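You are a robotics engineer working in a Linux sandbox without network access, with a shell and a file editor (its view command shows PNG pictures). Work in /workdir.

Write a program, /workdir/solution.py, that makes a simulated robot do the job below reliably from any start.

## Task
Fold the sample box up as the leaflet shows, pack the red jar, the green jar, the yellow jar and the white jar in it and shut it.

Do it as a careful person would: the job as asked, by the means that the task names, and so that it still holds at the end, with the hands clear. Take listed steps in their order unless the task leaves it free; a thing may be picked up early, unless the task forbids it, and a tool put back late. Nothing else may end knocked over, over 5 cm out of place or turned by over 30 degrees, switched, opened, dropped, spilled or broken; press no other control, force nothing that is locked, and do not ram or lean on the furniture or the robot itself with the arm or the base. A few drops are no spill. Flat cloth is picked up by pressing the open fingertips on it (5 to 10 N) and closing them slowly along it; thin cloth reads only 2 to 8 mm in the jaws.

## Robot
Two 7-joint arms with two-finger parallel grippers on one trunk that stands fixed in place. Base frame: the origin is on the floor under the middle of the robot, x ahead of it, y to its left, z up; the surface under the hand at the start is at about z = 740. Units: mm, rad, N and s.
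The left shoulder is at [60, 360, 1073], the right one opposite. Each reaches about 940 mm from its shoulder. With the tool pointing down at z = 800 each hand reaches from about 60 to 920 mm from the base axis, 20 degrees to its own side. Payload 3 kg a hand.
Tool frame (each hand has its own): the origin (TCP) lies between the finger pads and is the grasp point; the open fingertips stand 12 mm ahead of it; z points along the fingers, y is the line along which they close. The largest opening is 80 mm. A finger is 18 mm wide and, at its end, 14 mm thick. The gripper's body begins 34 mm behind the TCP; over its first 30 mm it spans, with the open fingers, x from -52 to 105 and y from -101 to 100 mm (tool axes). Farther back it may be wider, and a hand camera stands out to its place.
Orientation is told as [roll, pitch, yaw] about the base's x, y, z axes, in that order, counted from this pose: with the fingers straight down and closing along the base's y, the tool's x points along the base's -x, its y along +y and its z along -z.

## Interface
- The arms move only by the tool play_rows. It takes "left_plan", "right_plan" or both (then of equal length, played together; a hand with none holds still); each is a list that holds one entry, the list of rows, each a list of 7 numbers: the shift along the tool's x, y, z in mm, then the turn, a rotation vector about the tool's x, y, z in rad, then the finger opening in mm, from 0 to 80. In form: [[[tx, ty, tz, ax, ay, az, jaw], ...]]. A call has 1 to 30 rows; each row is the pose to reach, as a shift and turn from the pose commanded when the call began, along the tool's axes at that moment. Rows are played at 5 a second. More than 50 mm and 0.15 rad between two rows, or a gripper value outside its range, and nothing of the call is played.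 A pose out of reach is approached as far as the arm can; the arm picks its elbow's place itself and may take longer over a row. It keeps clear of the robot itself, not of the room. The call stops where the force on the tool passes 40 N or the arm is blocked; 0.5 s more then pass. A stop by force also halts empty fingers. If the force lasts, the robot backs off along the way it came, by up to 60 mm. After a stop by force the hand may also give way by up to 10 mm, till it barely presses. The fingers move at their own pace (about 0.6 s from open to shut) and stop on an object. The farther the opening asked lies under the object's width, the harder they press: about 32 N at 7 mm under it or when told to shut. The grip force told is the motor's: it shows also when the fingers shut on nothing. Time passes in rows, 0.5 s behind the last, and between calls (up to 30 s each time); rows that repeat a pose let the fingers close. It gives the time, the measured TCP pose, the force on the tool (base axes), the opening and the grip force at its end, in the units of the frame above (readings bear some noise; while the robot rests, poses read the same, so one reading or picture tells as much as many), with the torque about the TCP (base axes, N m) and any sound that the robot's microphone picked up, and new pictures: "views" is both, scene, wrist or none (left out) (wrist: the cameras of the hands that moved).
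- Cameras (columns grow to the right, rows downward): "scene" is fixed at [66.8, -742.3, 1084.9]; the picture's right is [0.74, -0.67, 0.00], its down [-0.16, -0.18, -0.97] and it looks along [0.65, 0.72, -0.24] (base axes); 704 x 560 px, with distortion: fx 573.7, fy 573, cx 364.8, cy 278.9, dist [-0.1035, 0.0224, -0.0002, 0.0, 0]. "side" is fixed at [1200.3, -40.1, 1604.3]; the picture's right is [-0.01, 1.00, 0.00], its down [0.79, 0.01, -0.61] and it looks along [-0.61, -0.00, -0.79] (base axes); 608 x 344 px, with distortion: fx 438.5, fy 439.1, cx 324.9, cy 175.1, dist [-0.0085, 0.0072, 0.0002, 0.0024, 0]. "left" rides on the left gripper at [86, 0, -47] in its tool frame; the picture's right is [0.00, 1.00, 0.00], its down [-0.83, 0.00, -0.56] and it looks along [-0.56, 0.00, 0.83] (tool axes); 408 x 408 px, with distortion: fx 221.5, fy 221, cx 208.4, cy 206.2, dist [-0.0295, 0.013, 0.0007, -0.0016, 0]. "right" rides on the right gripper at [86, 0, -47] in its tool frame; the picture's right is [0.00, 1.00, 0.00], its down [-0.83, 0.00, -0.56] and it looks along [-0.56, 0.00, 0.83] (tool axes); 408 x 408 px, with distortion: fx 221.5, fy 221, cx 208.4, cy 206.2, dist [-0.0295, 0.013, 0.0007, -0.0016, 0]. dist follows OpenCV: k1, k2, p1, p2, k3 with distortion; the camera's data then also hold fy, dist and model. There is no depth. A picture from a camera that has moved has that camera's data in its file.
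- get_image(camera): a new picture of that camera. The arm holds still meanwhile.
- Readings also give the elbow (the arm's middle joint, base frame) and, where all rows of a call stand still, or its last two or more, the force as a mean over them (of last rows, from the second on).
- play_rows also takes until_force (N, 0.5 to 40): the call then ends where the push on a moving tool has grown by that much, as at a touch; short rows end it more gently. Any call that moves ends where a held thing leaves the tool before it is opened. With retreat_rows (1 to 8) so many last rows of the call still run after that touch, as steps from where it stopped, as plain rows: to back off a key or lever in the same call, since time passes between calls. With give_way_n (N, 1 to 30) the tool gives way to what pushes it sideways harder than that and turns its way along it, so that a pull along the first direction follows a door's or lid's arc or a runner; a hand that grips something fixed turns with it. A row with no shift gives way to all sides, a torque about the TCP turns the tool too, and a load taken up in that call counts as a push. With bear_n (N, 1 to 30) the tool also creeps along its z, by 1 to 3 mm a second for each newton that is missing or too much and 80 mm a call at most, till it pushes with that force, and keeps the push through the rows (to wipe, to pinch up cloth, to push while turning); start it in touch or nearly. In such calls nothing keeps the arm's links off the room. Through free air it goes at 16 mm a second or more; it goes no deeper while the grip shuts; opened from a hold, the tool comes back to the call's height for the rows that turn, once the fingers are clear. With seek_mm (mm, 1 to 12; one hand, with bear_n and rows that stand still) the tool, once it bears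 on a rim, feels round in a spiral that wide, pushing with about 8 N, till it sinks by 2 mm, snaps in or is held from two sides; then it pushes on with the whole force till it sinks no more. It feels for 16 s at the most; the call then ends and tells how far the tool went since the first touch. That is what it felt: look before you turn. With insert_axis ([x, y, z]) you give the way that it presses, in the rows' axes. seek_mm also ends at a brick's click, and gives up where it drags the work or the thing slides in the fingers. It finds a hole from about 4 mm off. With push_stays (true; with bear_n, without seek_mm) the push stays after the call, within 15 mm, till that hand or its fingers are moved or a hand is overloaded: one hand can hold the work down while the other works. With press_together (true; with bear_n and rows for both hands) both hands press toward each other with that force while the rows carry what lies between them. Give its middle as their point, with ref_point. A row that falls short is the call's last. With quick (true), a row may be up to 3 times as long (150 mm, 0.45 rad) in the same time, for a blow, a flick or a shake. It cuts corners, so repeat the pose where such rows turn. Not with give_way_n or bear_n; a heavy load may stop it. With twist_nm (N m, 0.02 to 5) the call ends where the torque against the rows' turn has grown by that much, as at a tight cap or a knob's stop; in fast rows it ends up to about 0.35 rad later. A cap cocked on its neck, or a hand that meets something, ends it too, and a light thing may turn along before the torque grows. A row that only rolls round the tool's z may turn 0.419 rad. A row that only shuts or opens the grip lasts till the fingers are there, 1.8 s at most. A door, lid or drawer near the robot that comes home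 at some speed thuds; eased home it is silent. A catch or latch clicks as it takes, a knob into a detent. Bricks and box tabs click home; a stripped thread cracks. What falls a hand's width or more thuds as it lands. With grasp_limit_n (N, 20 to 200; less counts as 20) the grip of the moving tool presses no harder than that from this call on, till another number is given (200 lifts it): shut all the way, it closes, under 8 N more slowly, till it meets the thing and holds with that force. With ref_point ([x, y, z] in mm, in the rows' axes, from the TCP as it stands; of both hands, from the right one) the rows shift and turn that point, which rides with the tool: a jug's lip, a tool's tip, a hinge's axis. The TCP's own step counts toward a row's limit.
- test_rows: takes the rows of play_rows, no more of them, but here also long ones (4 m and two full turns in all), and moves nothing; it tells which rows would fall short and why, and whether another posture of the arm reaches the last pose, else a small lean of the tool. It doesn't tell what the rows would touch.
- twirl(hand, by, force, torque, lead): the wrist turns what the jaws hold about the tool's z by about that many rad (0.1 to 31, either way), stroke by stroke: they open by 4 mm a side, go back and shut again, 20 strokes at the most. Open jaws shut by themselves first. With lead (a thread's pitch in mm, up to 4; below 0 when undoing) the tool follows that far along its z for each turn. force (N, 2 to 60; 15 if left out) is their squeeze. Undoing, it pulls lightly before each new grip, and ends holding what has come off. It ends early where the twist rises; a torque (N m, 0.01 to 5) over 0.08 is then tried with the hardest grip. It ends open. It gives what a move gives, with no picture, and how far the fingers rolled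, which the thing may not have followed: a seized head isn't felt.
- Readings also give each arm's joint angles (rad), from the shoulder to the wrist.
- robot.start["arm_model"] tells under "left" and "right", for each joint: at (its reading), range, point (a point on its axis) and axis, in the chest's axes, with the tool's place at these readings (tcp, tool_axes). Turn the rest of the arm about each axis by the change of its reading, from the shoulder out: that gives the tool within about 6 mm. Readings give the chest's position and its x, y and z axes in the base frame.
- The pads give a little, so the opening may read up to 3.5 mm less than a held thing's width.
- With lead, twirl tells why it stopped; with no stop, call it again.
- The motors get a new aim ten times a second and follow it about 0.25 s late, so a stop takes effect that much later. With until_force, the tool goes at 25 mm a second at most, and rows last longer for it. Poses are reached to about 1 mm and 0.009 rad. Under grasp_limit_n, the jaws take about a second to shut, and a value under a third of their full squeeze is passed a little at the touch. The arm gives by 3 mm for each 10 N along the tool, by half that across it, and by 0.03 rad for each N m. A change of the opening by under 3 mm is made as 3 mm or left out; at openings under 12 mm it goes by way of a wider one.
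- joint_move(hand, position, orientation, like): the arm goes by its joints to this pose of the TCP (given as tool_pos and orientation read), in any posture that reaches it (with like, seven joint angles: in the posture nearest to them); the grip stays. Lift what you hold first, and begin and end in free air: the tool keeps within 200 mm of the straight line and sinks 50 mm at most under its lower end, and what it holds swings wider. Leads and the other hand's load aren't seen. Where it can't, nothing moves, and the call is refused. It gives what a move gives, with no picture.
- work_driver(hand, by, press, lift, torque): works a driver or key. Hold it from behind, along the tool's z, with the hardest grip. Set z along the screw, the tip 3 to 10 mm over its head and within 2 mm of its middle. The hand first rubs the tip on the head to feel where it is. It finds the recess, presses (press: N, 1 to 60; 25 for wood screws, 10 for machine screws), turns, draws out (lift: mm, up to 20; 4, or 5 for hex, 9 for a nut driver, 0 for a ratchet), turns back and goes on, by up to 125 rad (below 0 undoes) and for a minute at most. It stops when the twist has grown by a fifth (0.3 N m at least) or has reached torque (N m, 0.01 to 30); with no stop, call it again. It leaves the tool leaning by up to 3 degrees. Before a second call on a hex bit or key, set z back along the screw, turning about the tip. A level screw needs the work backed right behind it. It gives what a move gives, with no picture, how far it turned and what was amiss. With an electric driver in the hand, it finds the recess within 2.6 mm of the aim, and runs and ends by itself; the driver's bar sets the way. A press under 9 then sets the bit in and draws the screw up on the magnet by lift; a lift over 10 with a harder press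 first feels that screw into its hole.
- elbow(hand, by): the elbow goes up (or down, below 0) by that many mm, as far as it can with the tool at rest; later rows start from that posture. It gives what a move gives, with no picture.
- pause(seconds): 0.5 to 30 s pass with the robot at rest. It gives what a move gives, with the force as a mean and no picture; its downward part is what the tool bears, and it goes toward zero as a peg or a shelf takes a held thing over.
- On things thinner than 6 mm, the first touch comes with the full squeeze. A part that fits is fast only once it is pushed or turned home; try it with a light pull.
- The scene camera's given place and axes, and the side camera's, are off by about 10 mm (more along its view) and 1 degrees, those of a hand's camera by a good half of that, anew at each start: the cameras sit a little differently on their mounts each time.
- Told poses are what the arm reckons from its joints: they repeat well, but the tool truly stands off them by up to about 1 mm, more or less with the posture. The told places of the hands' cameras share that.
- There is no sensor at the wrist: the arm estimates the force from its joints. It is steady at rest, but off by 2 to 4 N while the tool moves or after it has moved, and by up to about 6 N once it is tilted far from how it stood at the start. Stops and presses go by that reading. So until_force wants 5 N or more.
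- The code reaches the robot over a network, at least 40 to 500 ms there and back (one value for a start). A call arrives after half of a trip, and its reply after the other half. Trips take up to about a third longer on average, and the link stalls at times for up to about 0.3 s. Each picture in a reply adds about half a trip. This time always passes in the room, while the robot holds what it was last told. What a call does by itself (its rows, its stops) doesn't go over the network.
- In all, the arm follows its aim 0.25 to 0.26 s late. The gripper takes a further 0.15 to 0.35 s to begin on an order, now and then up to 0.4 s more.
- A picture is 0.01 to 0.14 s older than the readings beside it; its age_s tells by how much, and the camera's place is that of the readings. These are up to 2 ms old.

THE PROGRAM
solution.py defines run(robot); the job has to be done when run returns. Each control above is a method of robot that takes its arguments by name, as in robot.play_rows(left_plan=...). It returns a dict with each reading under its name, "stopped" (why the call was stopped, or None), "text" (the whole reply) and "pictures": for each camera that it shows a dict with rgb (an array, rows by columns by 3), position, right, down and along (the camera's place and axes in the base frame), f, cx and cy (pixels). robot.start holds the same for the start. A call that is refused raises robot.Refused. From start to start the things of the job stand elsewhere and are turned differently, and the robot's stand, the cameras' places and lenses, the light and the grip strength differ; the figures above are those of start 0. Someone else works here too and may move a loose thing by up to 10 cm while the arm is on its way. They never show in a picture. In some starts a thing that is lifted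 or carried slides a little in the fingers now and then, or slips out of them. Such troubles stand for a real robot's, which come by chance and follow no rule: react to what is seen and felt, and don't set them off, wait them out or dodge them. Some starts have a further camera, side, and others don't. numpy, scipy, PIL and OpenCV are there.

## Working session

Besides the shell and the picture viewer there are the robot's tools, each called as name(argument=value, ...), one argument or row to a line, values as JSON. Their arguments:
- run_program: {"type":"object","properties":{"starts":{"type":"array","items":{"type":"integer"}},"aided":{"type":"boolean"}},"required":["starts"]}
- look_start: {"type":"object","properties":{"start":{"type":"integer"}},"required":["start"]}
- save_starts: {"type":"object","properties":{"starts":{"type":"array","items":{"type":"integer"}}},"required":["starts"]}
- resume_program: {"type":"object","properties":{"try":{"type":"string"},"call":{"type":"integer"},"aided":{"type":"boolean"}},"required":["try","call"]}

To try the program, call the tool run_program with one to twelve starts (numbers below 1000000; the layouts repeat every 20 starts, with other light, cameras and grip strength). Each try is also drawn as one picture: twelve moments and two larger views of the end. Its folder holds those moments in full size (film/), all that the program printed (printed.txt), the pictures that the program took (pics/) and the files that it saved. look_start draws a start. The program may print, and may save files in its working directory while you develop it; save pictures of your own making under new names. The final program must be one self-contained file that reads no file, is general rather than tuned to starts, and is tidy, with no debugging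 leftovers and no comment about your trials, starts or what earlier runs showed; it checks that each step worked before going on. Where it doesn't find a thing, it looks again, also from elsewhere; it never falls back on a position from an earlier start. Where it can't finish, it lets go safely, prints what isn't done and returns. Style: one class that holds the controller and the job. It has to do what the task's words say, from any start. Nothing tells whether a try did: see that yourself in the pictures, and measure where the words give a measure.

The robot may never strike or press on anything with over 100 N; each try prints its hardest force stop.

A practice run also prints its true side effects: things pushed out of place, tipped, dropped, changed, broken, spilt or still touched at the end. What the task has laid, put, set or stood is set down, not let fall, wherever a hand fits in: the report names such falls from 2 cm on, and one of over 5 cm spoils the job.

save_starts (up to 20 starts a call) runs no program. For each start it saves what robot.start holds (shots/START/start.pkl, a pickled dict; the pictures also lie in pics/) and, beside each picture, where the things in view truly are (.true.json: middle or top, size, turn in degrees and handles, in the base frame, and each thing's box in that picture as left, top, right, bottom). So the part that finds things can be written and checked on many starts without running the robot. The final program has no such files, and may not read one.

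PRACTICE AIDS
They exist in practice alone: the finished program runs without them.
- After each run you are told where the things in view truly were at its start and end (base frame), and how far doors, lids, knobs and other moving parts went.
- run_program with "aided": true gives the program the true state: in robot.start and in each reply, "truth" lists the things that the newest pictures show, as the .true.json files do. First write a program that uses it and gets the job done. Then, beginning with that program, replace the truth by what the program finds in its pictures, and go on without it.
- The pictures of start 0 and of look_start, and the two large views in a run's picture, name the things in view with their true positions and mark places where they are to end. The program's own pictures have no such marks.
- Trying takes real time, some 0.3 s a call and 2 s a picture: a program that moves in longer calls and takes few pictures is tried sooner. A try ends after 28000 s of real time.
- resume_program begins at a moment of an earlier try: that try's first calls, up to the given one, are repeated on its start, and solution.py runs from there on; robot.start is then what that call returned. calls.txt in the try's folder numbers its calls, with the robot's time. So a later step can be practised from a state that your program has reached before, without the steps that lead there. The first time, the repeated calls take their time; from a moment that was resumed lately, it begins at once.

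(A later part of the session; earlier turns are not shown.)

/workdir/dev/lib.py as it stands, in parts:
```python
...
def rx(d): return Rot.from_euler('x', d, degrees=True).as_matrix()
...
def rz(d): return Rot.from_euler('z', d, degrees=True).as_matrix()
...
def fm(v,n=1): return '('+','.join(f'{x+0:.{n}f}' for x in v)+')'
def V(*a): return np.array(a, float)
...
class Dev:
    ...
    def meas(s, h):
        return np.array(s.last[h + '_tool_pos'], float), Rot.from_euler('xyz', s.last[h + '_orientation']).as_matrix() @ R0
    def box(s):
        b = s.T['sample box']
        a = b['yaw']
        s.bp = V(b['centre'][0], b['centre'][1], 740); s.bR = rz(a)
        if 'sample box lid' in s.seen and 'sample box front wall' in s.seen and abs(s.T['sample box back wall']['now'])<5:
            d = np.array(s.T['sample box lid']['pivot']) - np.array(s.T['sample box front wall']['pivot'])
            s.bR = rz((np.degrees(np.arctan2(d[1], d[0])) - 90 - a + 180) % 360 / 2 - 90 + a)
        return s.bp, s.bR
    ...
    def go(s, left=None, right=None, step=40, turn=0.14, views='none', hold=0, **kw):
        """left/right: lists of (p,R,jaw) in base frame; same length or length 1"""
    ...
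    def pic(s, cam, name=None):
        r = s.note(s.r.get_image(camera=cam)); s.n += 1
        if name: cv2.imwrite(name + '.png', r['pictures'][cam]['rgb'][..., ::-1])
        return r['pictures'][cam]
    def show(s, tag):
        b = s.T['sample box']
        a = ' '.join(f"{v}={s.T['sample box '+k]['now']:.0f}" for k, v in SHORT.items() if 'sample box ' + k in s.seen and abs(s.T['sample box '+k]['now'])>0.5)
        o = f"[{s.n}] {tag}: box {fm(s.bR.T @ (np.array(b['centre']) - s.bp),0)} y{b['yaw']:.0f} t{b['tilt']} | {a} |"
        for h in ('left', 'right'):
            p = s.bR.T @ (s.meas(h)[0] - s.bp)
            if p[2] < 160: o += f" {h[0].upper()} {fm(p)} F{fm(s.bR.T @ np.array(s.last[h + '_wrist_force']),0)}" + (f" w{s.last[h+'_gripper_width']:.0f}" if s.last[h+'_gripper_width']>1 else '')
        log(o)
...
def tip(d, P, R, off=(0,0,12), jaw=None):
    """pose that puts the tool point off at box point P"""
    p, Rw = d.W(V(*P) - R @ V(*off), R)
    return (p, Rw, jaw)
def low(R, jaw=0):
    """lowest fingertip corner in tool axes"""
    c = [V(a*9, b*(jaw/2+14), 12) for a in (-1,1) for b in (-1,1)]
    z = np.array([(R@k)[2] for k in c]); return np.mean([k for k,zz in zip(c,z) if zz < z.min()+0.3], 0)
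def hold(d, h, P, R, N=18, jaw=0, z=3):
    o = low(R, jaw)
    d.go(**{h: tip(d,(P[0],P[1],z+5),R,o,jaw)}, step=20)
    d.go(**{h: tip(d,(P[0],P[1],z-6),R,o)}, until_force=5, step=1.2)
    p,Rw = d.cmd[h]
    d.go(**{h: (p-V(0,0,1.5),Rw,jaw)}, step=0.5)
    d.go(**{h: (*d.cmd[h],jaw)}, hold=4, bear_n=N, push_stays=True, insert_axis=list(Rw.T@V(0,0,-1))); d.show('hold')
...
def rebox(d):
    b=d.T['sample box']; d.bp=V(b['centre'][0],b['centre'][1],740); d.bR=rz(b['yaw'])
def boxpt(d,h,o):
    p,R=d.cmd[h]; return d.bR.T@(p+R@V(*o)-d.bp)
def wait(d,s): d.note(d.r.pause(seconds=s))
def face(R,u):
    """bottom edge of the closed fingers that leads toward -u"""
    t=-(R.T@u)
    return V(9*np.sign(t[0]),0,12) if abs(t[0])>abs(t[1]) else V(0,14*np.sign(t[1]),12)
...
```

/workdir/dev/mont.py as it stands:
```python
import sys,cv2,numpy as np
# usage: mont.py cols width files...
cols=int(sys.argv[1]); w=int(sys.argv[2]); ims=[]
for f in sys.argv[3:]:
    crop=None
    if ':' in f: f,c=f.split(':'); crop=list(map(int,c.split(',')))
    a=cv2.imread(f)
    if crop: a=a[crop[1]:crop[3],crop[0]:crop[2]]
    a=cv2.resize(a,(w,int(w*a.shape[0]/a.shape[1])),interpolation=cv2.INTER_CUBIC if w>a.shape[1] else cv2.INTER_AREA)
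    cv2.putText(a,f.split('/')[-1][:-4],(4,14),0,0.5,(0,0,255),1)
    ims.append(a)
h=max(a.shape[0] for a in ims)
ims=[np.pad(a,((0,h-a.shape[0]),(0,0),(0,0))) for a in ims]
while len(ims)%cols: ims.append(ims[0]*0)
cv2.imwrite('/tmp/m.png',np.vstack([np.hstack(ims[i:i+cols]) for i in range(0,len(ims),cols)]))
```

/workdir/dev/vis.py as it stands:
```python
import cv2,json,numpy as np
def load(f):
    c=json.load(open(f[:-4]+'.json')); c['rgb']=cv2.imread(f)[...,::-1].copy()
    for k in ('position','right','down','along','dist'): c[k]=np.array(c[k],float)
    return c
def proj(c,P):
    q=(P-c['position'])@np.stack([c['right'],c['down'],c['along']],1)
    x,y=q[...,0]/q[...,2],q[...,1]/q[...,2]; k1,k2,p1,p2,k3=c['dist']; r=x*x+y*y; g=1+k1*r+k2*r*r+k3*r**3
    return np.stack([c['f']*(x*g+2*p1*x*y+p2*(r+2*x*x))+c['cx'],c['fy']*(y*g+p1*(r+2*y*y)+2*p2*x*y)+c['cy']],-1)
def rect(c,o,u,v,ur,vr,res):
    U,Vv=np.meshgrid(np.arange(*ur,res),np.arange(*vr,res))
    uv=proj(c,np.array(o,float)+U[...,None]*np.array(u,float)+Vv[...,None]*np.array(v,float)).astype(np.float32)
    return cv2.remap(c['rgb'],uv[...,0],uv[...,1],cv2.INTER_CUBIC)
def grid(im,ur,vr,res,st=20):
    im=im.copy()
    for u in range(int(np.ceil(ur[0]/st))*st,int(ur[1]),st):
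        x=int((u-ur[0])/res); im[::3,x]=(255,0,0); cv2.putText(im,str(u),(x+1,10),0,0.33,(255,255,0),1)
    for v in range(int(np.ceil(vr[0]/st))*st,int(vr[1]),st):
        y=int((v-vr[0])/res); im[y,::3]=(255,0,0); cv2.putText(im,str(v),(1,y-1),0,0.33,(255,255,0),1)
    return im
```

```bash
cd /workdir; dev/L; ls $(ls -d runs/* | tail -1)/pics
```

```text
/workdir/runs/017_start2
[4] a0: box (0,1,1) y-179 t0 | Ls=82 Rfe=-1 Lbe=4 | L (0.0,-159.6,16.7) F(3,-1,20) w80 R (-103.0,115.4,42.5) F(1,-0,1)
[5] a10: box (0,1,2) y-179 t0 | Ls=86 Rfe=-1 Lbe=5 | L (0.0,-159.6,16.7) F(3,-1,20) w80 R (-98.6,117.2,42.2) F(0,-0,-0)
[6] a20: box (0,1,1) y-179 t0 | Ls=92 Rfe=-1 Lbe=7 | L (0.0,-159.6,16.7) F(3,-0,20) w80 R (-92.9,117.2,41.7) F(1,-1,2)
[9] a30: box (0,1,2) y-179 t0 | Ls=94 Rfe=-1 Lbe=15 | L (0.0,-159.6,16.7) F(4,-1,21) w80 R (-86.2,118.1,42.0) F(0,-0,0)
[10] a40: box (0,1,2) y-179 t0 | Ls=96 Rfe=-1 Lbe=25 bw=-1 | L (0.0,-159.6,16.7) F(3,-1,20) w80 R (-79.7,117.0,42.0) F(0,1,0)
[13] a50: box (1,1,3) y-179 t1 | Ls=98 Rfe=-1 Lbe=33 fw=1 bw=-3 lid=2 | L (0.0,-159.5,16.7) F(3,-1,20) w80 R (-73.6,115.1,42.5) F(-3,1,1)
[14] a60: box (2,-0,4) y-179 t2 | Ls=101 Rfe=-1 Lbe=36 fw=2 bw=-6 lid=5 | L (0.2,-159.7,16.7) F(4,-0,21) w80 R (-67.7,113.5,43.6) F(-4,4,2)
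[17] a70: box (4,-1,5) y-180 t2 | Ls=103 Rfe=-1 Lbe=40 fw=2 bw=-9 lid=7 | L (0.5,-160.5,16.8) F(4,-2,18) w80 R (-61.8,111.0,44.6) F(-5,11,5)
[18] a80: box (10,-6,4) y178 t2 | Ls=98 Rfe=-1 Lbe=48 fw=2 bw=-6 lid=5 | L (-0.5,-161.9,16.8) F(1,-5,19) w80 R (-55.5,104.3,44.8) F(-1,13,6)
  SHORT right [ 2.1 -8.7  4. ] 
[19] a90: box (11,-8,4) y178 t2 | Ls=97 Rfe=-1 Lbe=56 fw=2 bw=-8 lid=6 | L (-0.3,-162.8,16.8) F(2,-7,20) w80 R (-52.5,98.4,46.0) F(-1,20,10)
  stopped: stopped in row 1 (left hand): the force on the tool passed its limit a
[22] a100: box (19,-19,2) y177 t0 | Ls=89 Rfe=-1 Lbe=42 | L (-0.4,-163.7,17.2) F(1,0,2) w80 R (-51.0,95.7,47.3) F(2,-1,3)
[23] a110: box (21,-30,1) y178 t0 | Ls=93 Rfe=-1 Lbe=49 | L (-0.3,-163.7,17.2) F(1,0,-0) w80 R (-47.6,78.1,45.3) F(-1,2,11)
[24] a120: box (22,-38,1) y178 t0 | Ls=92 Rfe=-1 Lbe=49 | L (-0.3,-163.6,17.3) F(2,1,-0) w80 R (-47.8,70.0,45.3) F(2,4,12)
[27] a130: box (21,-46,1) y178 t0 | Ls=92 Rfe=-1 Lbe=50 | L (-0.2,-163.7,17.4) F(2,1,-1) w80 R (-48.9,61.6,45.3) F(1,2,12)
[28] a140: box (19,-53,1) y179 t0 | Ls=92 Rfe=-1 Lbe=50 | L (-0.4,-163.8,17.7) F(2,1,-0) w80 R (-52.7,54.3,45.4) F(4,4,12)
[29] a150: box (18,-55,1) y179 t0 | Ls=92 Rfe=-1 Lbe=63 | L (-0.5,-163.9,17.7) F(2,0,2) w80 R (-56.9,46.5,41.9) F(2,4,2)
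088_side.json
088_side.png
089_side.json
089_side.png
096_right.json
096_right.png
097_side.json
097_side.png
100_right.json
100_right.png
101_side.json
101_side.png
104_right.json
104_right.png
105_side.json
105_side.png
110_right.json
110_right.png
111_side.json
111_side.png
115_right.json
115_right.png
116_side.json
116_side.png
```

```bash
cd /workdir; cat >> dev/lib.py <<'EOF'
def lean(lx,ly): return Rot.from_rotvec(np.radians([-ly,lx,0])).as_matrix()
CORN=np.array([[a*9,b*14,0] for a in (-1,1) for b in (-1,1)],float)
def off(d,h,dz=40):
    p,R=d.meas(h); d.cmd[h]=(p,R); d.go(**{h:(p+Z*(dz+10),R,None)},step=15); d.cmd[h]=d.meas(h)
def ear2(d,h,sx,sy,a1=150,r=38,dwell=6,dbg=False,R_=D):
    X=V(sx,0,0); Y=V(0,sy,0)
    def pt(a,up=0):
        t=np.radians(a); e=Y*np.cos(t)-X*np.sin(t); n=X*np.cos(t)+Y*np.sin(t)
        R=lean(sx*np.interp(a,[45,100],[17,0]),sy*np.interp(a,[-10,40],[8,16]))@R_; c=CORN@R.T
        z=np.interp(a,[30,60,100],[5,9,18])
        T=V(sx*88,sy*73.2,z+up-c[:,2].min())+r*e+n*(1.5-(c@n).min())
        return tip(d,T,R,jaw=0)
    d.go(**{h:pt(-18,70)}); d.go(**{h:pt(-18)},step=15)
    if dbg:
        for a in np.linspace(0,a1,11): d.go(**{h:[pt(a-7),pt(a)]},step=12); d.show(f'a{a:.0f}')
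    else: d.go(**{h:[pt(a) for a in np.linspace(-5,a1,20)]},step=12); d.show('ear over')
    wait(d,dwell)
    d.go(**{h:[pt(a) for a in np.linspace(a1,72,7)]},step=14); d.go(**{h:pt(72,70)}); d.pic('side'); d.show('ear rest')
EOF
cat > dev/e10.py <<'EOF'
def run(robot):
    d = Dev(robot); d.pic('side'); d.box(); rebox(d); d.jaw.update(left=80,right=0)
    ear2(d,'right',-1,1,dbg=True)
    ear2(d,'right',1,1)
    RH=rx(-12)@rz(90)@D
    d.go(right=tip(d,(0,170,60),RH,low(RH,80),80))
    hold(d,'right',(0,170),RH,N=20,jaw=80)
    off(d,'left',90); rebox(d)
    d.go(left=tip(d,(0,-130,90),D,jaw=0))
    ear2(d,'left',-1,-1)
    ear2(d,'left',1,-1)
    d.pic('side'); d.show('end'); d.pic('scene')
EOF
cat dev/lib.py dev/e10.py > solution.py
```

```text
(no output)
```

resume_program(
  try="016_start2",
  call=65,
  aided=true,
)

```text
start 2: the program ran to its end; ended at 227 s after 48 calls; force stops 0; side effects: sample box lid is still touched; picture: runs/018_start2/film.png
truly, at the start (base frame, mm): sample box middle [470.0, -57.0, 741.0], turned 180.0 degrees; red jar middle [502.0, 350.0, 755.0], turned -162.0 degrees; sample box inside top [470.0, -58.0, 743.0], turned 180.0 degrees; green jar middle [417.0, 248.0, 755.0], turned 177.0 degrees; yellow jar middle [497.0, 210.0, 755.0], turned -104.0 degrees; white jar middle [342.0, 332.0, 755.0], turned 156.0 degrees; box leaflet middle [766.0, -203.0, 873.0], turned -100.0 degrees; sample box left side middle [583.0, -57.0, 741.0], turned to -0.0 degrees (shut 90.0, open 0.0); sample box left front ear middle [584.0, 45.0, 741.0], turned to -0.0 degrees (shut 90.0, open 0.0); sample box left back ear middle [582.0, -160.0, 741.0], turned to 0.0 degrees (shut 90.0, open 0.0); sample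 box front wall middle [471.0, 47.0, 741.0], turned to -0.0 degrees (shut 90.0, open 0.0); sample box back wall middle [469.0, -160.0, 741.0], turned to -0.0 degrees (shut 90.0, open 0.0); sample box wall top middle [471.0, 76.0, 741.0], turned to -0.0 degrees (shut 90.0, open 0.0); sample box inner wall middle [471.0, 106.0, 741.0], turned to -0.0 degrees (shut 90.0, open 0.0); sample box left lid wing middle [571.0, -262.0, 741.0], turned to 0.0 degrees (shut 90.0, open 0.0); sample box lid middle [469.0, -258.0, 741.0], turned to 0.0 degrees (shut 90.0, open 0.0)
truly, at the end (base frame, mm): sample box middle [459.0, -97.0, 742.0], turned -179.0 degrees; red jar middle [502.0, 350.0, 755.0], turned -162.0 degrees; sample box inside top [459.0, -99.0, 743.0], turned -179.0 degrees; green jar middle [417.0, 248.0, 755.0], turned 177.0 degrees; yellow jar middle [497.0, 210.0, 755.0], turned -104.0 degrees; white jar middle [342.0, 332.0, 755.0], turned 156.0 degrees; sample box lid middle [464.0, -298.0, 741.0], turned to 0.1 degrees (shut 90.0, open 0.0); sample box back wall middle [461.0, -200.0, 741.0], turned to -0.1 degrees (shut 90.0, open 0.0); sample box right front ear middle [393.0, -24.0, 774.0], turned to 87.2 degrees (shut 90.0, open 0.0); sample box right lid wing middle [362.0, -304.0, 742.0], turned to 0.2 degrees (shut 90.0, open 0.0); sample box right back ear middle [397.0, -173.0, 774.0], turned to 87.2 degrees (shut 90.0, open 0.0); sample box left back ear middle [525.0, -171.0, 774.0], turned to 85.3 degrees (shut 90.0, open 0.0); sample box left lid wing middle [566.0, -299.0, 742.0], turned to 0.2 degrees (shut 90.0, open 0.0); sample box front wall middle [456.0, 6.0, 742.0], turned to 0.0 degrees (shut 90.0, open 0.0); sample box wall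 top middle [455.0, 36.0, 742.0], turned to -0.4 degrees (shut 90.0, open 0.0); sample box inner wall middle [455.0, 66.0, 742.0], turned to 0.4 degrees (shut 90.0, open 0.0)
truly, parts that move: sample box left side turns from 90 (shut) to 0 (open) degrees: -0 at the start, -0 to 84.3 on the way, 76 at the end; sample box left front ear turns from 90 (shut) to 0 (open) degrees: -0 at the start, -0 to 144 on the way, 84.6 at the end; sample box left back ear turns from 90 (shut) to 0 (open) degrees: 0 at the start, 0 to 145.4 on the way, 85.3 at the end; sample box front wall turns from 90 (shut) to 0 (open) degrees: -0 at the start, -0 to 0.4 on the way, 0 at the end; sample box back wall turns from 90 (shut) to 0 (open) degrees: -0 at the start, -0.7 to -0 on the way, -0.1 at the end; sample box wall top turns from 90 (shut) to 0 (open) degrees: -0 at the start, -0.4 to -0 on the way, -0.4 at the end; sample box inner wall turns from 90 (shut) to 0 (open) degrees: -0 at the start, -0 to 0.5 on the way, 0.4 at the end; sample box left lid wing turns from 90 (shut) to 0 (open) degrees: 0 at the start, 0 to 0.2 on the way, 0.2 at the end
```

```bash
cd /workdir; dev/L
```

```text
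/workdir/runs/018_start2
[4] a0: box (0,1,2) y-179 t0 | Ls=78 Rfe=-1 Lbe=1 | L (0.0,-159.6,16.7) F(3,-1,20) w80 R (-102.1,112.9,21.4) F(2,0,1)
[5] a15: box (0,1,2) y-179 t0 | Ls=79 Rfe=-1 Lbe=17 | L (0.0,-159.6,16.7) F(4,-1,21) w80 R (-93.9,115.6,21.9) F(-0,-1,1)
[6] a30: box (0,1,2) y-179 t0 | Ls=81 Rfe=-1 Lbe=30 | L (0.0,-159.5,16.7) F(4,-2,23) w80 R (-85.3,116.5,21.9) F(0,-2,2)
[7] a45: box (0,1,2) y-179 t0 | Ls=81 Rfe=-1 Lbe=44 bw=-1 | L (0.0,-159.5,16.7) F(3,-1,20) w80 R (-76.5,115.3,24.7) F(1,-1,-0)
[8] a60: box (0,1,2) y-179 t0 | Ls=82 Rfe=-1 Lbe=60 | L (-0.1,-159.5,16.7) F(3,-1,20) w80 R (-66.2,110.5,26.1) F(-0,-1,1)
[9] a75: box (0,1,2) y-179 t0 | Ls=84 Rfe=-1 Lbe=74 bw=-1 | L (-0.1,-159.5,16.7) F(3,-1,20) w80 R (-57.6,102.9,28.4) F(1,-0,-0)
[10] a90: box (0,1,2) y-179 t0 | Ls=82 Rfe=-1 Lbe=89 | L (-0.1,-159.5,16.7) F(3,-1,20) w80 R (-51.3,92.2,32.0) F(1,-1,0)
[11] a105: box (0,1,2) y-179 t0 | Ls=82 Rfe=-1 Lbe=102 | L (-0.1,-159.5,16.7) F(4,-2,22) w80 R (-47.1,84.2,33.6) F(2,1,0)
[12] a120: box (0,1,2) y-179 t0 | Ls=81 Rfe=-1 Lbe=118 Rbe=-1 | L (-0.1,-159.5,16.7) F(3,-1,20) w80 R (-46.0,73.2,32.9) F(1,0,0)
[13] a135: box (0,1,2) y-179 t0 | Ls=79 Rfe=-1 Lbe=132 Rbe=-1 | L (-0.1,-159.5,16.7) F(3,-1,20) w80 R (-48.9,62.1,33.1) F(1,-1,0)
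[14] a150: box (0,1,2) y-179 t0 | Ls=76 Rs=80 Rfe=-1 Lbe=145 Rbe=-1 | L (-0.1,-159.5,16.7) F(3,-1,20) w80 R (-55.5,52.7,33.6) F(1,1,-0)
[17] ear rest: box (0,1,2) y-179 t0 | Ls=75 Rfe=-1 Lbe=86 | L (-0.1,-159.5,16.7) F(3,-1,20) w80 R (-59.1,105.1,97.6) F(1,-1,-1)
[20] ear over: box (-1,1,2) y-178 t0 | Ls=75 Rs=80 Rfe=-1 Lbe=85 Rbe=149 | L (-0.5,-159.2,16.7) F(2,1,19) w80 R (54.8,51.9,32.8) F(1,0,0)
[23] ear rest: box (-1,1,2) y-178 t0 | Rs=77 Rfe=-1 Lbe=85 Rbe=87 | L (-0.5,-159.2,16.7) F(3,0,20) w80 R (59.0,104.9,97.8) F(2,-1,0)
  stopped: stopped in row 7 (right hand): the force on the tool changed by as muc
[28] hold: box (-1,1,2) y-178 t0 | Rfe=-1 Lbe=85 Rbe=87 | L (-0.5,-159.2,16.8) F(1,1,19) w80 R (0.2,163.9,16.3) F(5,-4,20) w80
  SHORT left [-1.8  0.9 -7.8] 
[33] ear over: box (0,0,2) y-178 t0 | Ls=78 Lfe=144 Lbe=85 Rbe=87 | L (-54.9,-52.6,32.6) F(2,1,-1) R (3.7,162.9,16.5) F(5,-4,20) w80
[36] ear rest: box (0,0,2) y-178 t0 | Lfe=85 Lbe=85 Rbe=87 | L (-58.7,-105.3,97.5) F(2,2,-1) R (3.6,162.9,16.5) F(5,-4,19) w80
[39] ear over: box (-1,0,2) y-179 t0 | Rs=79 Rfe=149 Lbe=85 Rbe=87 | L (55.4,-52.4,33.1) F(-0,0,-0) R (3.3,163.0,16.5) F(6,-5,20) w80
[42] ear rest: box (-1,0,2) y-179 t0 | Rfe=87 Lbe=85 Rbe=87 | L (59.1,-105.4,97.6) F(2,1,0) R (3.2,163.1,16.5) F(5,-4,20) w80
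[43] end: box (-1,0,2) y-179 t0 | Rfe=87 Lbe=85 Rbe=87 | L (59.1,-105.4,97.6) F(2,1,0) R (3.2,163.1,16.5) F(5,-4,20) w80
```

```bash
cd /workdir; ls runs/018_start2/pics | tail -4; cat > /tmp/a.py <<'EOF'
import sys; sys.path.insert(0,'dev')
from vis import *
import glob
for f in sorted(glob.glob('runs/002_start2/pics/*right.png')):
    c=load(f); print(f,c['position'],c['along'],c['right'])
c=load('runs/002_start2/pics/001_right.png')
im=rect(c,(470,-57,743),(-1,0,0),(0,1,0),(-170,170),(-340,220),0.5)
cv2.imwrite('/tmp/r.png',cv2.rotate(im,cv2.ROTATE_90_CLOCKWISE)[...,::-1])
EOF
python3 /tmp/a.py; python3 dev/mont.py 2 640 $(ls runs/018_start2/pics/*side.png | tail -1):150,60,470,260 $(ls runs/018_start2/pics/*scene.png | tail -1):200,180,520,380
```

```text
145_side.json
145_side.png
146_scene.json
146_scene.png
runs/002_start2/pics/000_right.png [ 547.3  -47.  1104.7] [ 5.619e-01  1.000e-04 -8.272e-01] [1.1e-03 1.0e+00 8.0e-04]
runs/002_start2/pics/001_right.png [ 470.  -118.4 1070.5] [ 0.0055  0.003  -1.    ] [0.0011 1.     0.003 ]
runs/002_start2/pics/002_right.png [470.2  51.4 940.4] [ 0.0047  0.0023 -1.    ] [-1.0e-04  1.0e+00  2.3e-03]
runs/002_start2/pics/003_right.png [ 470.4 -119.   940. ] [ 0.0054  0.0031 -1.    ] [0.0012 1.     0.0031]
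runs/002_start2/pics/005_right.png [ 469.9 -279.4  939.8] [ 0.005   0.0033 -1.    ] [0.0012 1.     0.0033]
runs/002_start2/pics/006_right.png [ 590.2  -91.6 1031.1] [ 0.797  -0.1377 -0.5881] [0.1718 0.9851 0.0021]
runs/002_start2/pics/007_right.png [ 589.4 -252.  1030.6] [ 0.7971 -0.1373 -0.588 ] [0.1719 0.9851 0.0031]
runs/002_start2/pics/010_right.png [ 450.2  -32.3 1000.6] [ 0.0012  0.9951 -0.0985] [-1.0e+00  1.2e-03  7.0e-04]
runs/002_start2/pics/012_right.png [ 450.1  -32.3 1000.6] [ 0.0015  0.9951 -0.0988] [-1.      0.0015  0.001 ]
runs/002_start2/pics/015_right.png [ 450.1  -32.3 1000.6] [ 0.0015  0.9951 -0.0988] [-1.      0.0015  0.001 ]
```

View /tmp/m.png

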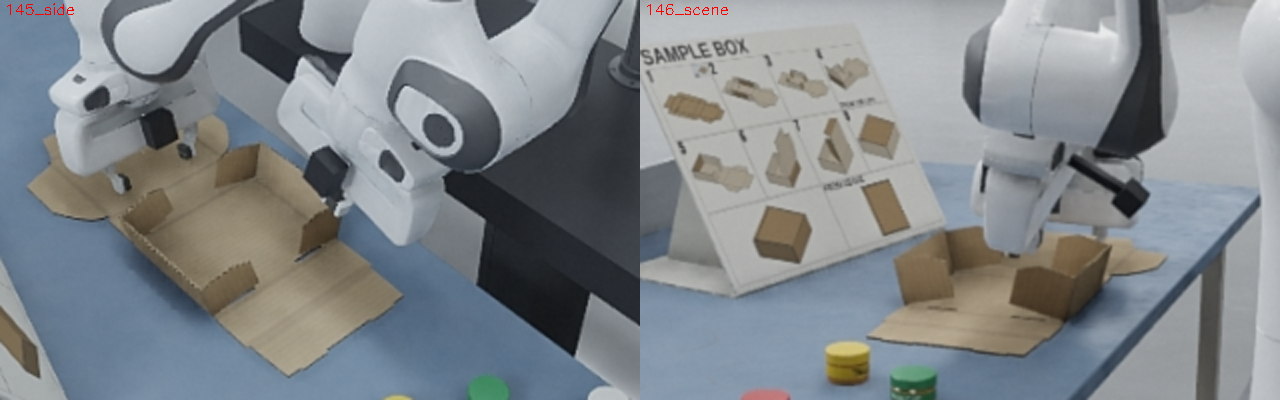

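View /tmp/r.png

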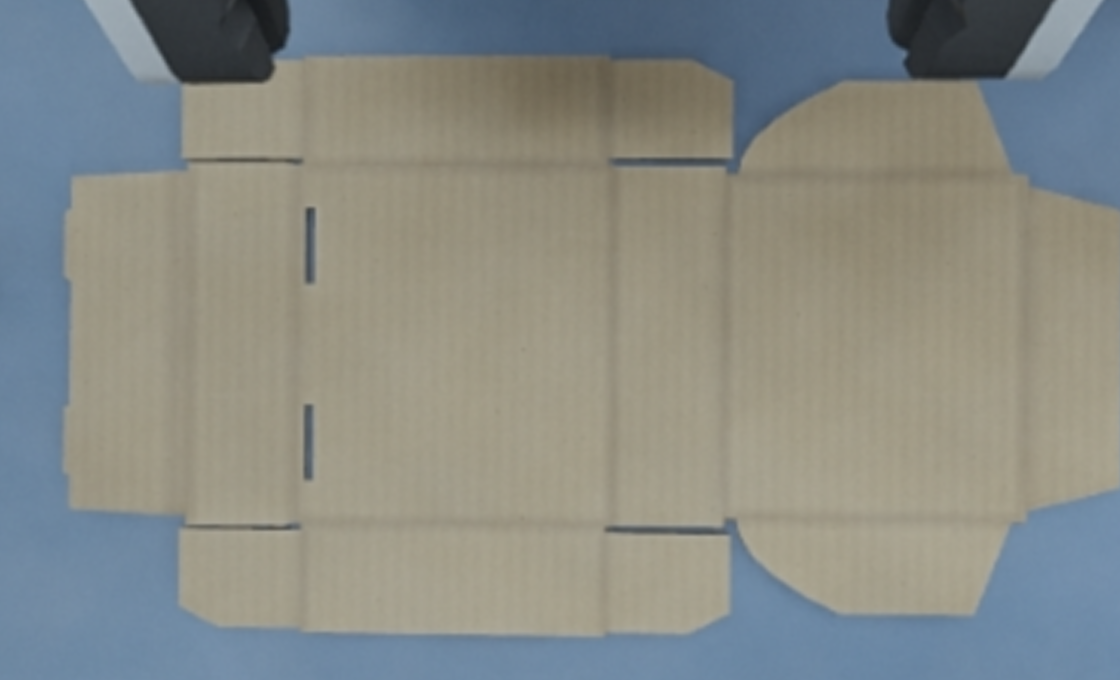

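```bash
cd /workdir; tail -2 runs/018_start2/calls.txt; cat >> dev/lib.py <<'EOF'
def pinch_side(d,h,sx,Yp,R_,ly,a0=77,zt=32):
    H=V(sx*86.5,Yp,1.5)
    def ps(a,up=0,jaw=None):
        T=lean(sx*(90-a),0); R=T@lean(0,ly)@R_
        return tip(d,H+T@V(0,0,zt-1.5)-R[:,2]*up,R,jaw=jaw)
    d.go(**{h:ps(a0,70,36)}); d.go(**{h:ps(a0,0,36)},step=15); d.go(**{h:ps(a0,0,0)},hold=5); d.show('pinched')
    d.go(**{h:[ps(a) for a in np.linspace(a0,89,5)]},hold=2); d.show('upright')
EOF
cat > dev/e11.py <<'EOF'
def run(robot):
    d = Dev(robot); d.pic('side'); d.box(); rebox(d); d.jaw.update(left=0,right=80)
    d.go(left=tip(d,(48,-210,80),D,jaw=0))
    off(d,'right',70)
    pinch_side(d,'right',1,40,rz(90)@D,30)
    d.pic('side'); rebox(d)
    h='left'; R=D; u=V(0,-1,0); o=face(R,u); E=V(48,-192,0); g=lambda P,**k: d.go(**{h:tip(d,P,R,o,0)},**k)
    g(E+u*8+Z*30); g(E+u*8+Z*4,step=10)
    g(E+u*8-Z*2,step=1,until_force=5); z=boxpt(d,h,o)[2]+0.7
    g(E+u*8+Z*z,step=1)
    g(E-u*8+Z*z,step=1.2,until_force=5); P=boxpt(d,h,o); d.show(f'edge {fm(P)}')
    L=60; pre=3; H=P-u*L
    g(P-u*pre,step=2); d.show('pre')
    for A in ([2,5,8,11],[14,17,20,23],[26,29,32,35,38]):
        d.go(left=[tip(d,H+(L-pre-0.06*a)*(u*np.cos(np.radians(a))+Z*np.sin(np.radians(a))),R,o) for a in A],step=8); d.show(f'a{A[-1]}')
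    d.pic('side')
    for y,z in [(-160,46),(-140,60),(-120,70),(-100,76),(-80,78),(-60,76),(-48,70),(-42,62),(-42,54),(-46,46)]:
        g(V(np.interp(y,[-170,-120],[48,0]),y,z),step=5); d.show(f'p{y},{z}')
        if y in(-100,-42): d.pic('side')
    wait(d,7); d.pic('scene')
    g(V(0,-46,70),step=8);g(V(0,-70,120),step=8); d.show('rest'); d.pic('side')
EOF
cat dev/lib.py dev/e11.py > solution.py
```

```text
112 226.4 s get_image
113 226.5 s get_image
```

resume_program(
  try="018_start2",
  call=113,
  aided=true,
)

```text
start 2: the program ran to its end; ended at 276 s after 36 calls; force stops 0; side effects: sample box right side is still touched; picture: runs/019_start2/film.png
truly, at the start (base frame, mm): sample box middle [470.0, -57.0, 741.0], turned 180.0 degrees; red jar middle [502.0, 350.0, 755.0], turned -162.0 degrees; sample box inside top [470.0, -58.0, 743.0], turned 180.0 degrees; green jar middle [417.0, 248.0, 755.0], turned 177.0 degrees; yellow jar middle [497.0, 210.0, 755.0], turned -104.0 degrees; white jar middle [342.0, 332.0, 755.0], turned 156.0 degrees; box leaflet middle [766.0, -203.0, 873.0], turned -100.0 degrees; sample box left side middle [583.0, -57.0, 741.0], turned to -0.0 degrees (shut 90.0, open 0.0); sample box left front ear middle [584.0, 45.0, 741.0], turned to -0.0 degrees (shut 90.0, open 0.0); sample box left back ear middle [582.0, -160.0, 741.0], turned to 0.0 degrees (shut 90.0, open 0.0); sample box front wall middle [471.0, 47.0, 741.0], turned to -0.0 degrees (shut 90.0, open 0.0); sample box back wall middle [469.0, -160.0, 741.0], turned to -0.0 degrees (shut 90.0, open 0.0); sample box wall top middle [471.0, 76.0, 741.0], turned to -0.0 degrees (shut 90.0, open 0.0); sample box inner wall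 middle [471.0, 106.0, 741.0], turned to -0.0 degrees (shut 90.0, open 0.0); sample box left lid wing middle [571.0, -262.0, 741.0], turned to 0.0 degrees (shut 90.0, open 0.0); sample box lid middle [469.0, -258.0, 741.0], turned to 0.0 degrees (shut 90.0, open 0.0)
truly, at the end (base frame, mm): sample box middle [459.0, -99.0, 742.0], turned -179.0 degrees; red jar middle [502.0, 350.0, 755.0], turned -162.0 degrees; sample box inside top [459.0, -101.0, 743.0], turned -179.0 degrees; green jar middle [417.0, 248.0, 755.0], turned 177.0 degrees; yellow jar middle [497.0, 210.0, 755.0], turned -104.0 degrees; white jar middle [342.0, 332.0, 755.0], turned 156.0 degrees; sample box right back ear middle [403.0, -175.0, 769.0], turned to 87.1 degrees (shut 90.0, open 0.0); sample box right side middle [372.0, -101.0, 768.0], turned to 88.8 degrees (shut 90.0, open 0.0); sample box back wall middle [461.0, -202.0, 742.0], turned to -0.3 degrees (shut 90.0, open 0.0); sample box left front ear middle [522.0, -22.0, 774.0], turned to 84.3 degrees (shut 90.0, open 0.0); sample box right front ear middle [400.0, -26.0, 769.0], turned to 87.1 degrees (shut 90.0, open 0.0); sample box front wall middle [457.0, 4.0, 742.0], turned to 0.3 degrees (shut 90.0, open 0.0); sample box wall top middle [456.0, 34.0, 743.0], turned to 13.1 degrees (shut 90.0, open 0.0); sample box inner wall middle [456.0, 62.0, 750.0], turned to 1.4 degrees (shut 90.0, open 0.0); sample box left back ear middle [525.0, -173.0, 775.0], turned to 85.2 degrees (shut 90.0, open 0.0); sample box left side middle [552.0, -97.0, 767.0], turned to 75.9 degrees (shut 90.0, open 0.0)
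truly, parts that move: sample box left side turns from 90 (shut) to 0 (open) degrees: -0 at the start, -0 to 84.3 on the way, 75.9 at the end; sample box left front ear turns from 90 (shut) to 0 (open) degrees: -0 at the start, -0 to 144 on the way, 84.3 at the end; sample box left back ear turns from 90 (shut) to 0 (open) degrees: 0 at the start, 0 to 145.4 on the way, 85.2 at the end; sample box front wall turns from 90 (shut) to 0 (open) degrees: -0 at the start, -0 to 5.4 on the way, 0.3 at the end; sample box back wall turns from 90 (shut) to 0 (open) degrees: -0 at the start, -0.8 to -0 on the way, -0.3 at the end; sample box wall top turns from 90 (shut) to 0 (open) degrees: -0 at the start, -0.4 to 31.2 on the way, 13.1 at the end; sample box inner wall turns from 90 (shut) to 0 (open) degrees: -0 at the start, -0 to 16.7 on the way, 1.4 at the end; sample box left lid wing turns from 90 (shut) to 0 (open) degrees: 0 at the start, 0 to 0.2 on the way, 0.2 at the end
```

```bash
cd /workdir; dev/L
```

```text
/workdir/runs/019_start2
[6] pinched: box (0,0,1) y-179 t0 | Rs=77 Lfe=84 Rfe=87 Lbe=85 Rbe=87 | L (47.5,-209.7,91.8) F(2,1,-2) R (95.7,45.7,42.0) F(2,-3,0) w2
[7] upright: box (0,0,2) y-179 t0 | Rs=89 Rfe=87 Lbe=85 Rbe=87 | L (47.5,-209.8,91.8) F(2,1,-1) R (87.1,45.6,42.8) F(4,-3,2) w2
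  stopped: stopped in row 6 (left hand): the force on the tool changed by as much
  stopped: stopped in row 13 (left hand): the force on the tool changed by as muc
[13] edge (48.0,-187.4,1.2): box (0,2,2) y-179 t0 | Rs=89 Lfe=84 Rfe=87 Lbe=85 Rbe=87 | L (46.9,-201.4,13.4) F(0,-0,-0) R (87.4,47.3,43.0) F(2,-2,2) w2
[14] pre: box (0,3,2) y-179 t0 | Rs=89 Lfe=84 Rfe=87 Lbe=85 Rbe=87 | L (47.1,-200.3,13.3) F(-0,-4,-0) R (87.5,48.5,43.3) F(3,2,1) w2
[15] a11: box (0,4,2) y-179 t0 | Rs=89 Lfe=84 Rfe=87 Lbe=85 Rbe=87 fw=4 top=2 in=2 | L (47.0,-198.8,23.5) F(1,-2,-0) R (87.4,49.0,43.4) F(3,3,-0) w2
[16] a23: box (0,5,2) y-179 t0 | Rs=89 Lfe=84 Rfe=87 Lbe=85 Rbe=87 fw=5 top=6 in=5 | L (46.7,-195.2,34.4) F(0,-5,0) R (87.2,50.1,43.5) F(3,5,0) w2
[17] a38: box (0,7,2) y-179 t0 | Rs=89 Lfe=84 Rfe=87 Lbe=85 Rbe=87 fw=5 top=14 in=14 bw=-1 | L (46.7,-187.9,47.6) F(1,-8,2) R (87.6,51.4,43.8) F(4,7,2) w2
[19] p-160,46: box (-3,9,2) y179 t0 | Rs=88 Lfe=84 Rfe=87 Lbe=85 Rbe=87 fw=2 top=31 in=17 bw=-1 | L (38.2,-176.0,59.3) F(1,-5,2) R (86.7,50.7,43.6) F(4,5,1) w3
[20] p-140,60: box (0,2,2) y-179 t0 | Rs=89 Lfe=84 Rfe=87 Lbe=85 Rbe=87 top=13 in=1 | L (18.6,-154.4,71.8) F(1,0,-2) R (87.4,47.2,43.0) F(2,-2,0) w2
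[21] p-120,70: box (0,2,2) y-179 t0 | Rs=89 Lfe=84 Rfe=87 Lbe=85 Rbe=87 top=13 in=1 | L (-0.6,-133.6,82.5) F(1,0,-1) R (87.4,47.2,43.0) F(2,-2,0) w2
[22] p-100,76: box (0,2,2) y-179 t0 | Ls=76 Rs=89 Lfe=84 Rfe=87 Lbe=85 Rbe=87 top=13 in=1 | L (-0.7,-114.1,88.3) F(1,1,-1) R (87.3,47.2,43.0) F(2,-2,1) w2
[24] p-80,78: box (0,2,2) y-179 t0 | Ls=76 Rs=89 Lfe=84 Rfe=87 Lbe=85 Rbe=87 top=13 in=1 | L (-0.4,-93.9,90.8) F(1,0,-0) R (87.4,47.3,43.0) F(2,-2,1) w2
[25] p-60,76: box (0,2,2) y-179 t0 | Ls=76 Rs=89 Lfe=84 Rfe=87 Lbe=85 Rbe=87 top=13 in=1 | L (-0.4,-74.0,88.7) F(2,1,-1) R (87.4,47.2,43.0) F(2,-2,1) w2
[26] p-48,70: box (0,2,2) y-179 t0 | Ls=76 Rs=89 Lfe=84 Rfe=87 Lbe=85 Rbe=87 top=13 in=1 | L (-0.5,-62.8,82.7) F(1,2,-0) R (87.4,47.3,43.0) F(2,-2,1) w2
[27] p-42,62: box (0,2,2) y-179 t0 | Ls=76 Rs=89 Lfe=84 Rfe=87 Lbe=85 Rbe=87 top=13 in=1 | L (-0.3,-56.4,74.3) F(1,1,-1) R (87.4,47.2,43.0) F(2,-2,1) w2
[29] p-42,54: box (0,2,2) y-179 t0 | Ls=76 Rs=89 Lfe=84 Rfe=87 Lbe=85 Rbe=87 top=13 in=1 | L (-0.6,-56.8,66.2) F(3,2,-0) R (87.3,47.2,43.0) F(2,-2,1) w2
[31] p-46,46: box (0,2,2) y-179 t0 | Ls=76 Rs=89 Lfe=84 Rfe=87 Lbe=85 Rbe=87 top=13 in=1 | L (-0.1,-60.1,58.1) F(2,2,0) R (87.3,47.2,43.0) F(2,-2,1) w2
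[34] rest: box (0,2,2) y-179 t0 | Ls=76 Rs=89 Lfe=84 Rfe=87 Lbe=85 Rbe=87 top=13 in=1 | L (-0.1,-84.9,131.9) F(0,1,-1) R (87.3,47.2,42.9) F(3,-1,0) w2
```

```bash
cd /workdir; tail -2 runs/019_start2/calls.txt; cat > dev/e11.py <<'EOF'
def run(robot):
    d = Dev(robot); d.pic('side'); d.box(); rebox(d); d.jaw.update(left=0,right=0)
    h='left'; R=D; u=V(0,-1,0); o=face(R,u); g=lambda P,**k: d.go(**{h:tip(d,P,R,o,0)},**k)
    g(V(0,-205,60)); g(V(0,-200,3),step=10)
    H=V(0,-132,4)
    def pt(a):
        t=np.radians(a); e=u*np.cos(t)+Z*np.sin(t); n=u*np.sin(t)-Z*np.cos(t)
        if a<90:
            c=H+54*e+1.5*n; return c-Z*min(c[2]-2.5,np.interp(a,[10,90],[11,14]))
        return H+np.interp(a,[90,180],[40,33])*e+np.interp(a,[90,180],[2,5])*n
    for a in range(15,181,15):
        d.go(left=[tip(d,pt(x),R,o) for x in (a-10,a-5,a) if x>10],step=6); d.show(f'a{a}')
        if a in (90,180): d.pic('side')
    wait(d,7); d.show('dwell')
    d.go(left=[tip(d,pt(x),R,o) for x in np.linspace(180,85,8)],step=12); g(V(0,-160,45)); d.show('rest'); d.pic('side')
    g(V(0,-150,2),step=10)
    g(V(0,-125,2),step=1.2,until_force=5); P=boxpt(d,h,o); d.show(f'edge {fm(P)}')
    H=V(0,-76.5,1.5); L=-P[1]-76.5
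    for A in ([2,5,8,11],[14,17,20,23],[26,29,32,35,38]):
        d.go(left=[tip(d,H+(L-3-0.06*a)*(u*np.cos(np.radians(a))+Z*np.sin(np.radians(a))),R,o) for a in A],step=8); d.show(f'a{A[-1]}')
    wait(d,4); P=boxpt(d,h,o); g(P+u*30,step=8); d.show('rest'); d.pic('side')
EOF
cat dev/lib.py dev/e11.py > solution.py
```

```text
148 275.6 s play_rows
149 275.6 s get_image
```

resume_program(
  try="019_start2",
  call=149,
  aided=true,
)

```text
start 2: the program ran to its end; ended at 321 s after 29 calls; force stops 0; side effects: sample box right side is still touched; picture: runs/020_start2/film.png
truly, at the start (base frame, mm): sample box middle [470.0, -57.0, 741.0], turned 180.0 degrees; red jar middle [502.0, 350.0, 755.0], turned -162.0 degrees; sample box inside top [470.0, -58.0, 743.0], turned 180.0 degrees; green jar middle [417.0, 248.0, 755.0], turned 177.0 degrees; yellow jar middle [497.0, 210.0, 755.0], turned -104.0 degrees; white jar middle [342.0, 332.0, 755.0], turned 156.0 degrees; box leaflet middle [766.0, -203.0, 873.0], turned -100.0 degrees; sample box left side middle [583.0, -57.0, 741.0], turned to -0.0 degrees (shut 90.0, open 0.0); sample box left front ear middle [584.0, 45.0, 741.0], turned to -0.0 degrees (shut 90.0, open 0.0); sample box left back ear middle [582.0, -160.0, 741.0], turned to 0.0 degrees (shut 90.0, open 0.0); sample box front wall middle [471.0, 47.0, 741.0], turned to -0.0 degrees (shut 90.0, open 0.0); sample box back wall middle [469.0, -160.0, 741.0], turned to -0.0 degrees (shut 90.0, open 0.0); sample box wall top middle [471.0, 76.0, 741.0], turned to -0.0 degrees (shut 90.0, open 0.0); sample box inner wall middle [471.0, 106.0, 741.0], turned to -0.0 degrees (shut 90.0, open 0.0); sample box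 left lid wing middle [571.0, -262.0, 741.0], turned to 0.0 degrees (shut 90.0, open 0.0); sample box lid middle [469.0, -258.0, 741.0], turned to 0.0 degrees (shut 90.0, open 0.0)
truly, at the end (base frame, mm): sample box middle [459.0, -100.0, 742.0], turned -179.0 degrees; red jar middle [502.0, 350.0, 755.0], turned -162.0 degrees; sample box inside top [459.0, -101.0, 743.0], turned -179.0 degrees; green jar middle [417.0, 248.0, 755.0], turned 177.0 degrees; yellow jar middle [497.0, 210.0, 755.0], turned -104.0 degrees; white jar middle [342.0, 332.0, 755.0], turned 156.0 degrees; sample box inner wall middle [457.0, 23.0, 779.0], turned to 4.7 degrees (shut 90.0, open 0.0); sample box wall top middle [456.0, 29.0, 751.0], turned to 92.3 degrees (shut 90.0, open 0.0); sample box right back ear middle [403.0, -175.0, 769.0], turned to 87.1 degrees (shut 90.0, open 0.0); sample box right side middle [372.0, -101.0, 768.0], turned to 88.7 degrees (shut 90.0, open 0.0); sample box front wall middle [457.0, 3.0, 744.0], turned to 6.2 degrees (shut 90.0, open 0.0); sample box right front ear middle [400.0, -26.0, 769.0], turned to 87.2 degrees (shut 90.0, open 0.0); sample box left front ear middle [522.0, -22.0, 774.0], turned to 84.5 degrees (shut 90.0, open 0.0); sample box back wall middle [461.0, -203.0, 742.0], turned to -0.3 degrees (shut 90.0, open 0.0); sample box left back ear middle [525.0, -174.0, 775.0], turned to 85.1 degrees (shut 90.0, open 0.0); sample box right lid wing middle [361.0, -306.0, 742.0], turned to 0.2 degrees (shut 90.0, open 0.0)
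truly, parts that move: sample box left side turns from 90 (shut) to 0 (open) degrees: -0 at the start, -0 to 75.9 on the way, 75.8 at the end; sample box left front ear turns from 90 (shut) to 0 (open) degrees: -0 at the start, -0 to 99.1 on the way, 84.5 at the end; sample box left back ear turns from 90 (shut) to 0 (open) degrees: 0 at the start, 0 to 85.3 on the way, 85.1 at the end; sample box front wall turns from 90 (shut) to 0 (open) degrees: -0 at the start, -0.2 to 12 on the way, 6.2 at the end; sample box back wall turns from 90 (shut) to 0 (open) degrees: -0 at the start, -0.8 to -0 on the way, -0.3 at the end; sample box wall top turns from 90 (shut) to 0 (open) degrees: -0 at the start, -0.4 to 155.5 on the way, 92.3 at the end; sample box inner wall turns from 90 (shut) to 0 (open) degrees: -0 at the start, -0 to 16.7 on the way, 4.7 at the end; sample box left lid wing turns from 90 (shut) to 0 (open) degrees: 0 at the start, 0 to 0.2 on the way, 0.2 at the end
```

```bash
cd /workdir; dev/L | sed 's/Lbe=8. //; s/Rbe=8. //; s/ R (.*//'
```

```text
/workdir/runs/020_start2
[4] a15: box (0,1,2) y-179 t0 | Rs=89 Lfe=84 Rfe=87 top=13 in=2 | L (-1.0,-198.2,17.3) F(-1,-1,2)
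[5] a30: box (0,1,2) y-179 t0 | Rs=89 Lfe=84 Rfe=87 fw=2 top=20 in=6 | L (-1.0,-193.4,30.1) F(0,-1,0)
[6] a45: box (0,2,2) y-179 t0 | Rs=89 Lfe=84 Rfe=87 fw=3 top=28 in=10 bw=-1 | L (-0.8,-185.8,41.7) F(0,-4,-0)
[7] a60: box (0,2,2) y-179 t0 | Rs=89 Lfe=84 Rfe=87 fw=2 top=39 in=15 bw=-1 | L (-1.7,-175.1,50.3) F(-0,-5,2)
[8] a75: box (0,2,2) y-179 t0 | Rs=89 Lfe=84 Rfe=87 top=54 in=16 bw=-1 | L (-1.6,-162.2,55.9) F(-0,-3,3)
[9] a90: box (0,2,2) y-179 t0 | Rs=89 Lfe=84 Rfe=87 fw=1 top=70 in=15 bw=-1 | L (-0.7,-148.2,56.7) F(1,-1,1)
[11] a105: box (0,2,2) y-179 t0 | Rs=89 Lfe=84 Rfe=87 top=83 in=15 | L (-0.6,-138.2,56.1) F(-0,-2,2)
[12] a120: box (0,2,2) y-179 t0 | Ls=76 Rs=89 Lfe=84 Rfe=87 top=98 in=14 | L (-0.6,-129.4,51.8) F(1,1,3)
[13] a135: box (0,1,2) y-179 t0 | Ls=76 Rs=89 Lfe=84 Rfe=87 top=112 in=14 | L (-0.7,-122.4,46.3) F(-1,-0,3)
[14] a150: box (0,1,2) y-179 t0 | Ls=76 Rs=89 Lfe=84 Rfe=87 top=127 in=13 | L (-0.8,-116.2,39.6) F(3,2,3)
[15] a165: box (0,0,2) y-179 t0 | Ls=76 Rs=89 Lfe=90 Rfe=90 top=141 in=13 | L (-0.2,-112.2,31.7) F(2,3,3)
[16] a180: box (0,0,2) y-179 t0 | Ls=76 Rs=89 Lfe=99 Rfe=101 top=154 in=13 | L (-0.4,-110.6,24.2) F(3,4,6)
[17] dwell: box (0,0,2) y-179 t0 | Ls=76 Rs=88 Lfe=99 Rfe=102 top=156 in=11 | L (-0.4,-110.7,24.1) F(2,4,5)
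[19] rest: box (0,0,2) y-179 t0 | Rs=89 Lfe=84 Rfe=87 fw=1 top=92 in=5 | L (-0.8,-173.5,57.3) F(1,1,-0)
  SHORT left [ 1.4 -4.5  8.6] 
  stopped: stopped in row 21 (left hand): the force on the tool changed by as muc
[22] edge (0.0,-127.6,2.0): box (0,1,2) y-179 t0 | Rs=89 Lfe=84 Rfe=87 top=117 in=6 | L (-1.6,-141.6,17.0) F(2,-1,4)
[23] a11: box (0,3,2) y-179 t0 | Rs=89 Lfe=84 Rfe=87 fw=6 top=113 in=5 bw=-1 | L (-1.5,-139.3,22.2) F(0,-2,-1)
[24] a23: box (0,5,5) y-179 t2 | Rs=91 Lfe=84 Rfe=87 fw=12 top=110 in=5 | L (-1.7,-136.1,31.2) F(-1,-6,-2)
[25] a38: box (0,2,2) y-179 t0 | Ls=76 Rs=89 Lfe=84 Rfe=87 fw=9 top=114 in=6 | L (-0.5,-127.1,42.4) F(1,-0,-2)
[26] rest: box (0,1,2) y-179 t0 | Rs=89 Lfe=84 Rfe=87 fw=6 top=92 in=5 | L (-0.8,-156.3,42.0) F(1,3,-0)
```

```bash
cd /workdir; sed -n 114,124p runs/019_start2/calls.txt | tr '\n' ';'; cat > dev/e11.py <<'EOF'
def run(robot):
    d = Dev(robot); d.pic('side'); d.box(); rebox(d); d.jaw.update(left=0,right=0)
    p,Rr=d.cmd['right']; d.go(right=(p-Z*4,Rr,0),step=1); d.show('preload')
    J=56
    h='left'; R=D; u=V(0,-1,0); o=V(0,-J/2-14,12); E=V(48,-192,0); g=lambda P,**k: d.go(**{h:tip(d,P,R,o,J)},**k)
    g(E+u*8+Z*30); g(E+u*8+Z*4,step=10)
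    g(E+u*8-Z*2,step=1,until_force=5); z=boxpt(d,h,o)[2]+0.7
    g(E+u*8+Z*z,step=1)
    g(E-u*8+Z*z,step=1.2,until_force=5); P=boxpt(d,h,o); d.show(f'edge {fm(P)}')
    H=V(48,-76.5,z); L=-P[1]-76.5
    arc=lambda a,r: H+r*(u*np.cos(np.radians(a))+Z*np.sin(np.radians(a)))
    g(arc(0,L-2),step=2); d.show('pre')
    for A in ([2,4,6,8],[10,12,14,16],[19,22,25,28]):
        d.go(left=[tip(d,arc(a,L-2-0.1*a),R,o) for a in A],step=8); d.show(f'a{A[-1]}')
    wait(d,4); P=boxpt(d,h,o); g(P+u*25,step=8); d.show('rest'); d.pic('side')
    g(V(48,-200,10),step=10)
    for y,z in [(-185,12),(-178,28),(-170,42),(-158,56),(-144,68),(-128,80),(-110,88),(-92,94),(-76,97),(-62,97),(-50,93),(-40,86),(-30,76),(-24,68),(-20,61)]:
        g(V(np.interp(y,[-130,-40],[48,0]),y,z),step=5); d.show(f'p{y},{z}')
        if y in(-128,-76,-40,-20): d.pic('side')
    d.pic('scene'); d.pic('left')
EOF
cat dev/lib.py dev/e11.py > solution.py
```

```text
114 226.7 s get_image;115 227.9 s play_rows;116 229.6 s play_rows;117 231.0 s play_rows;118 232.6 s play_rows;119 234.9 s play_rows;120 236.9 s play_rows;121 237.0 s get_image;122 238.0 s play_rows;123 239.2 s play_rows;124 241.0 s play_rows;
```

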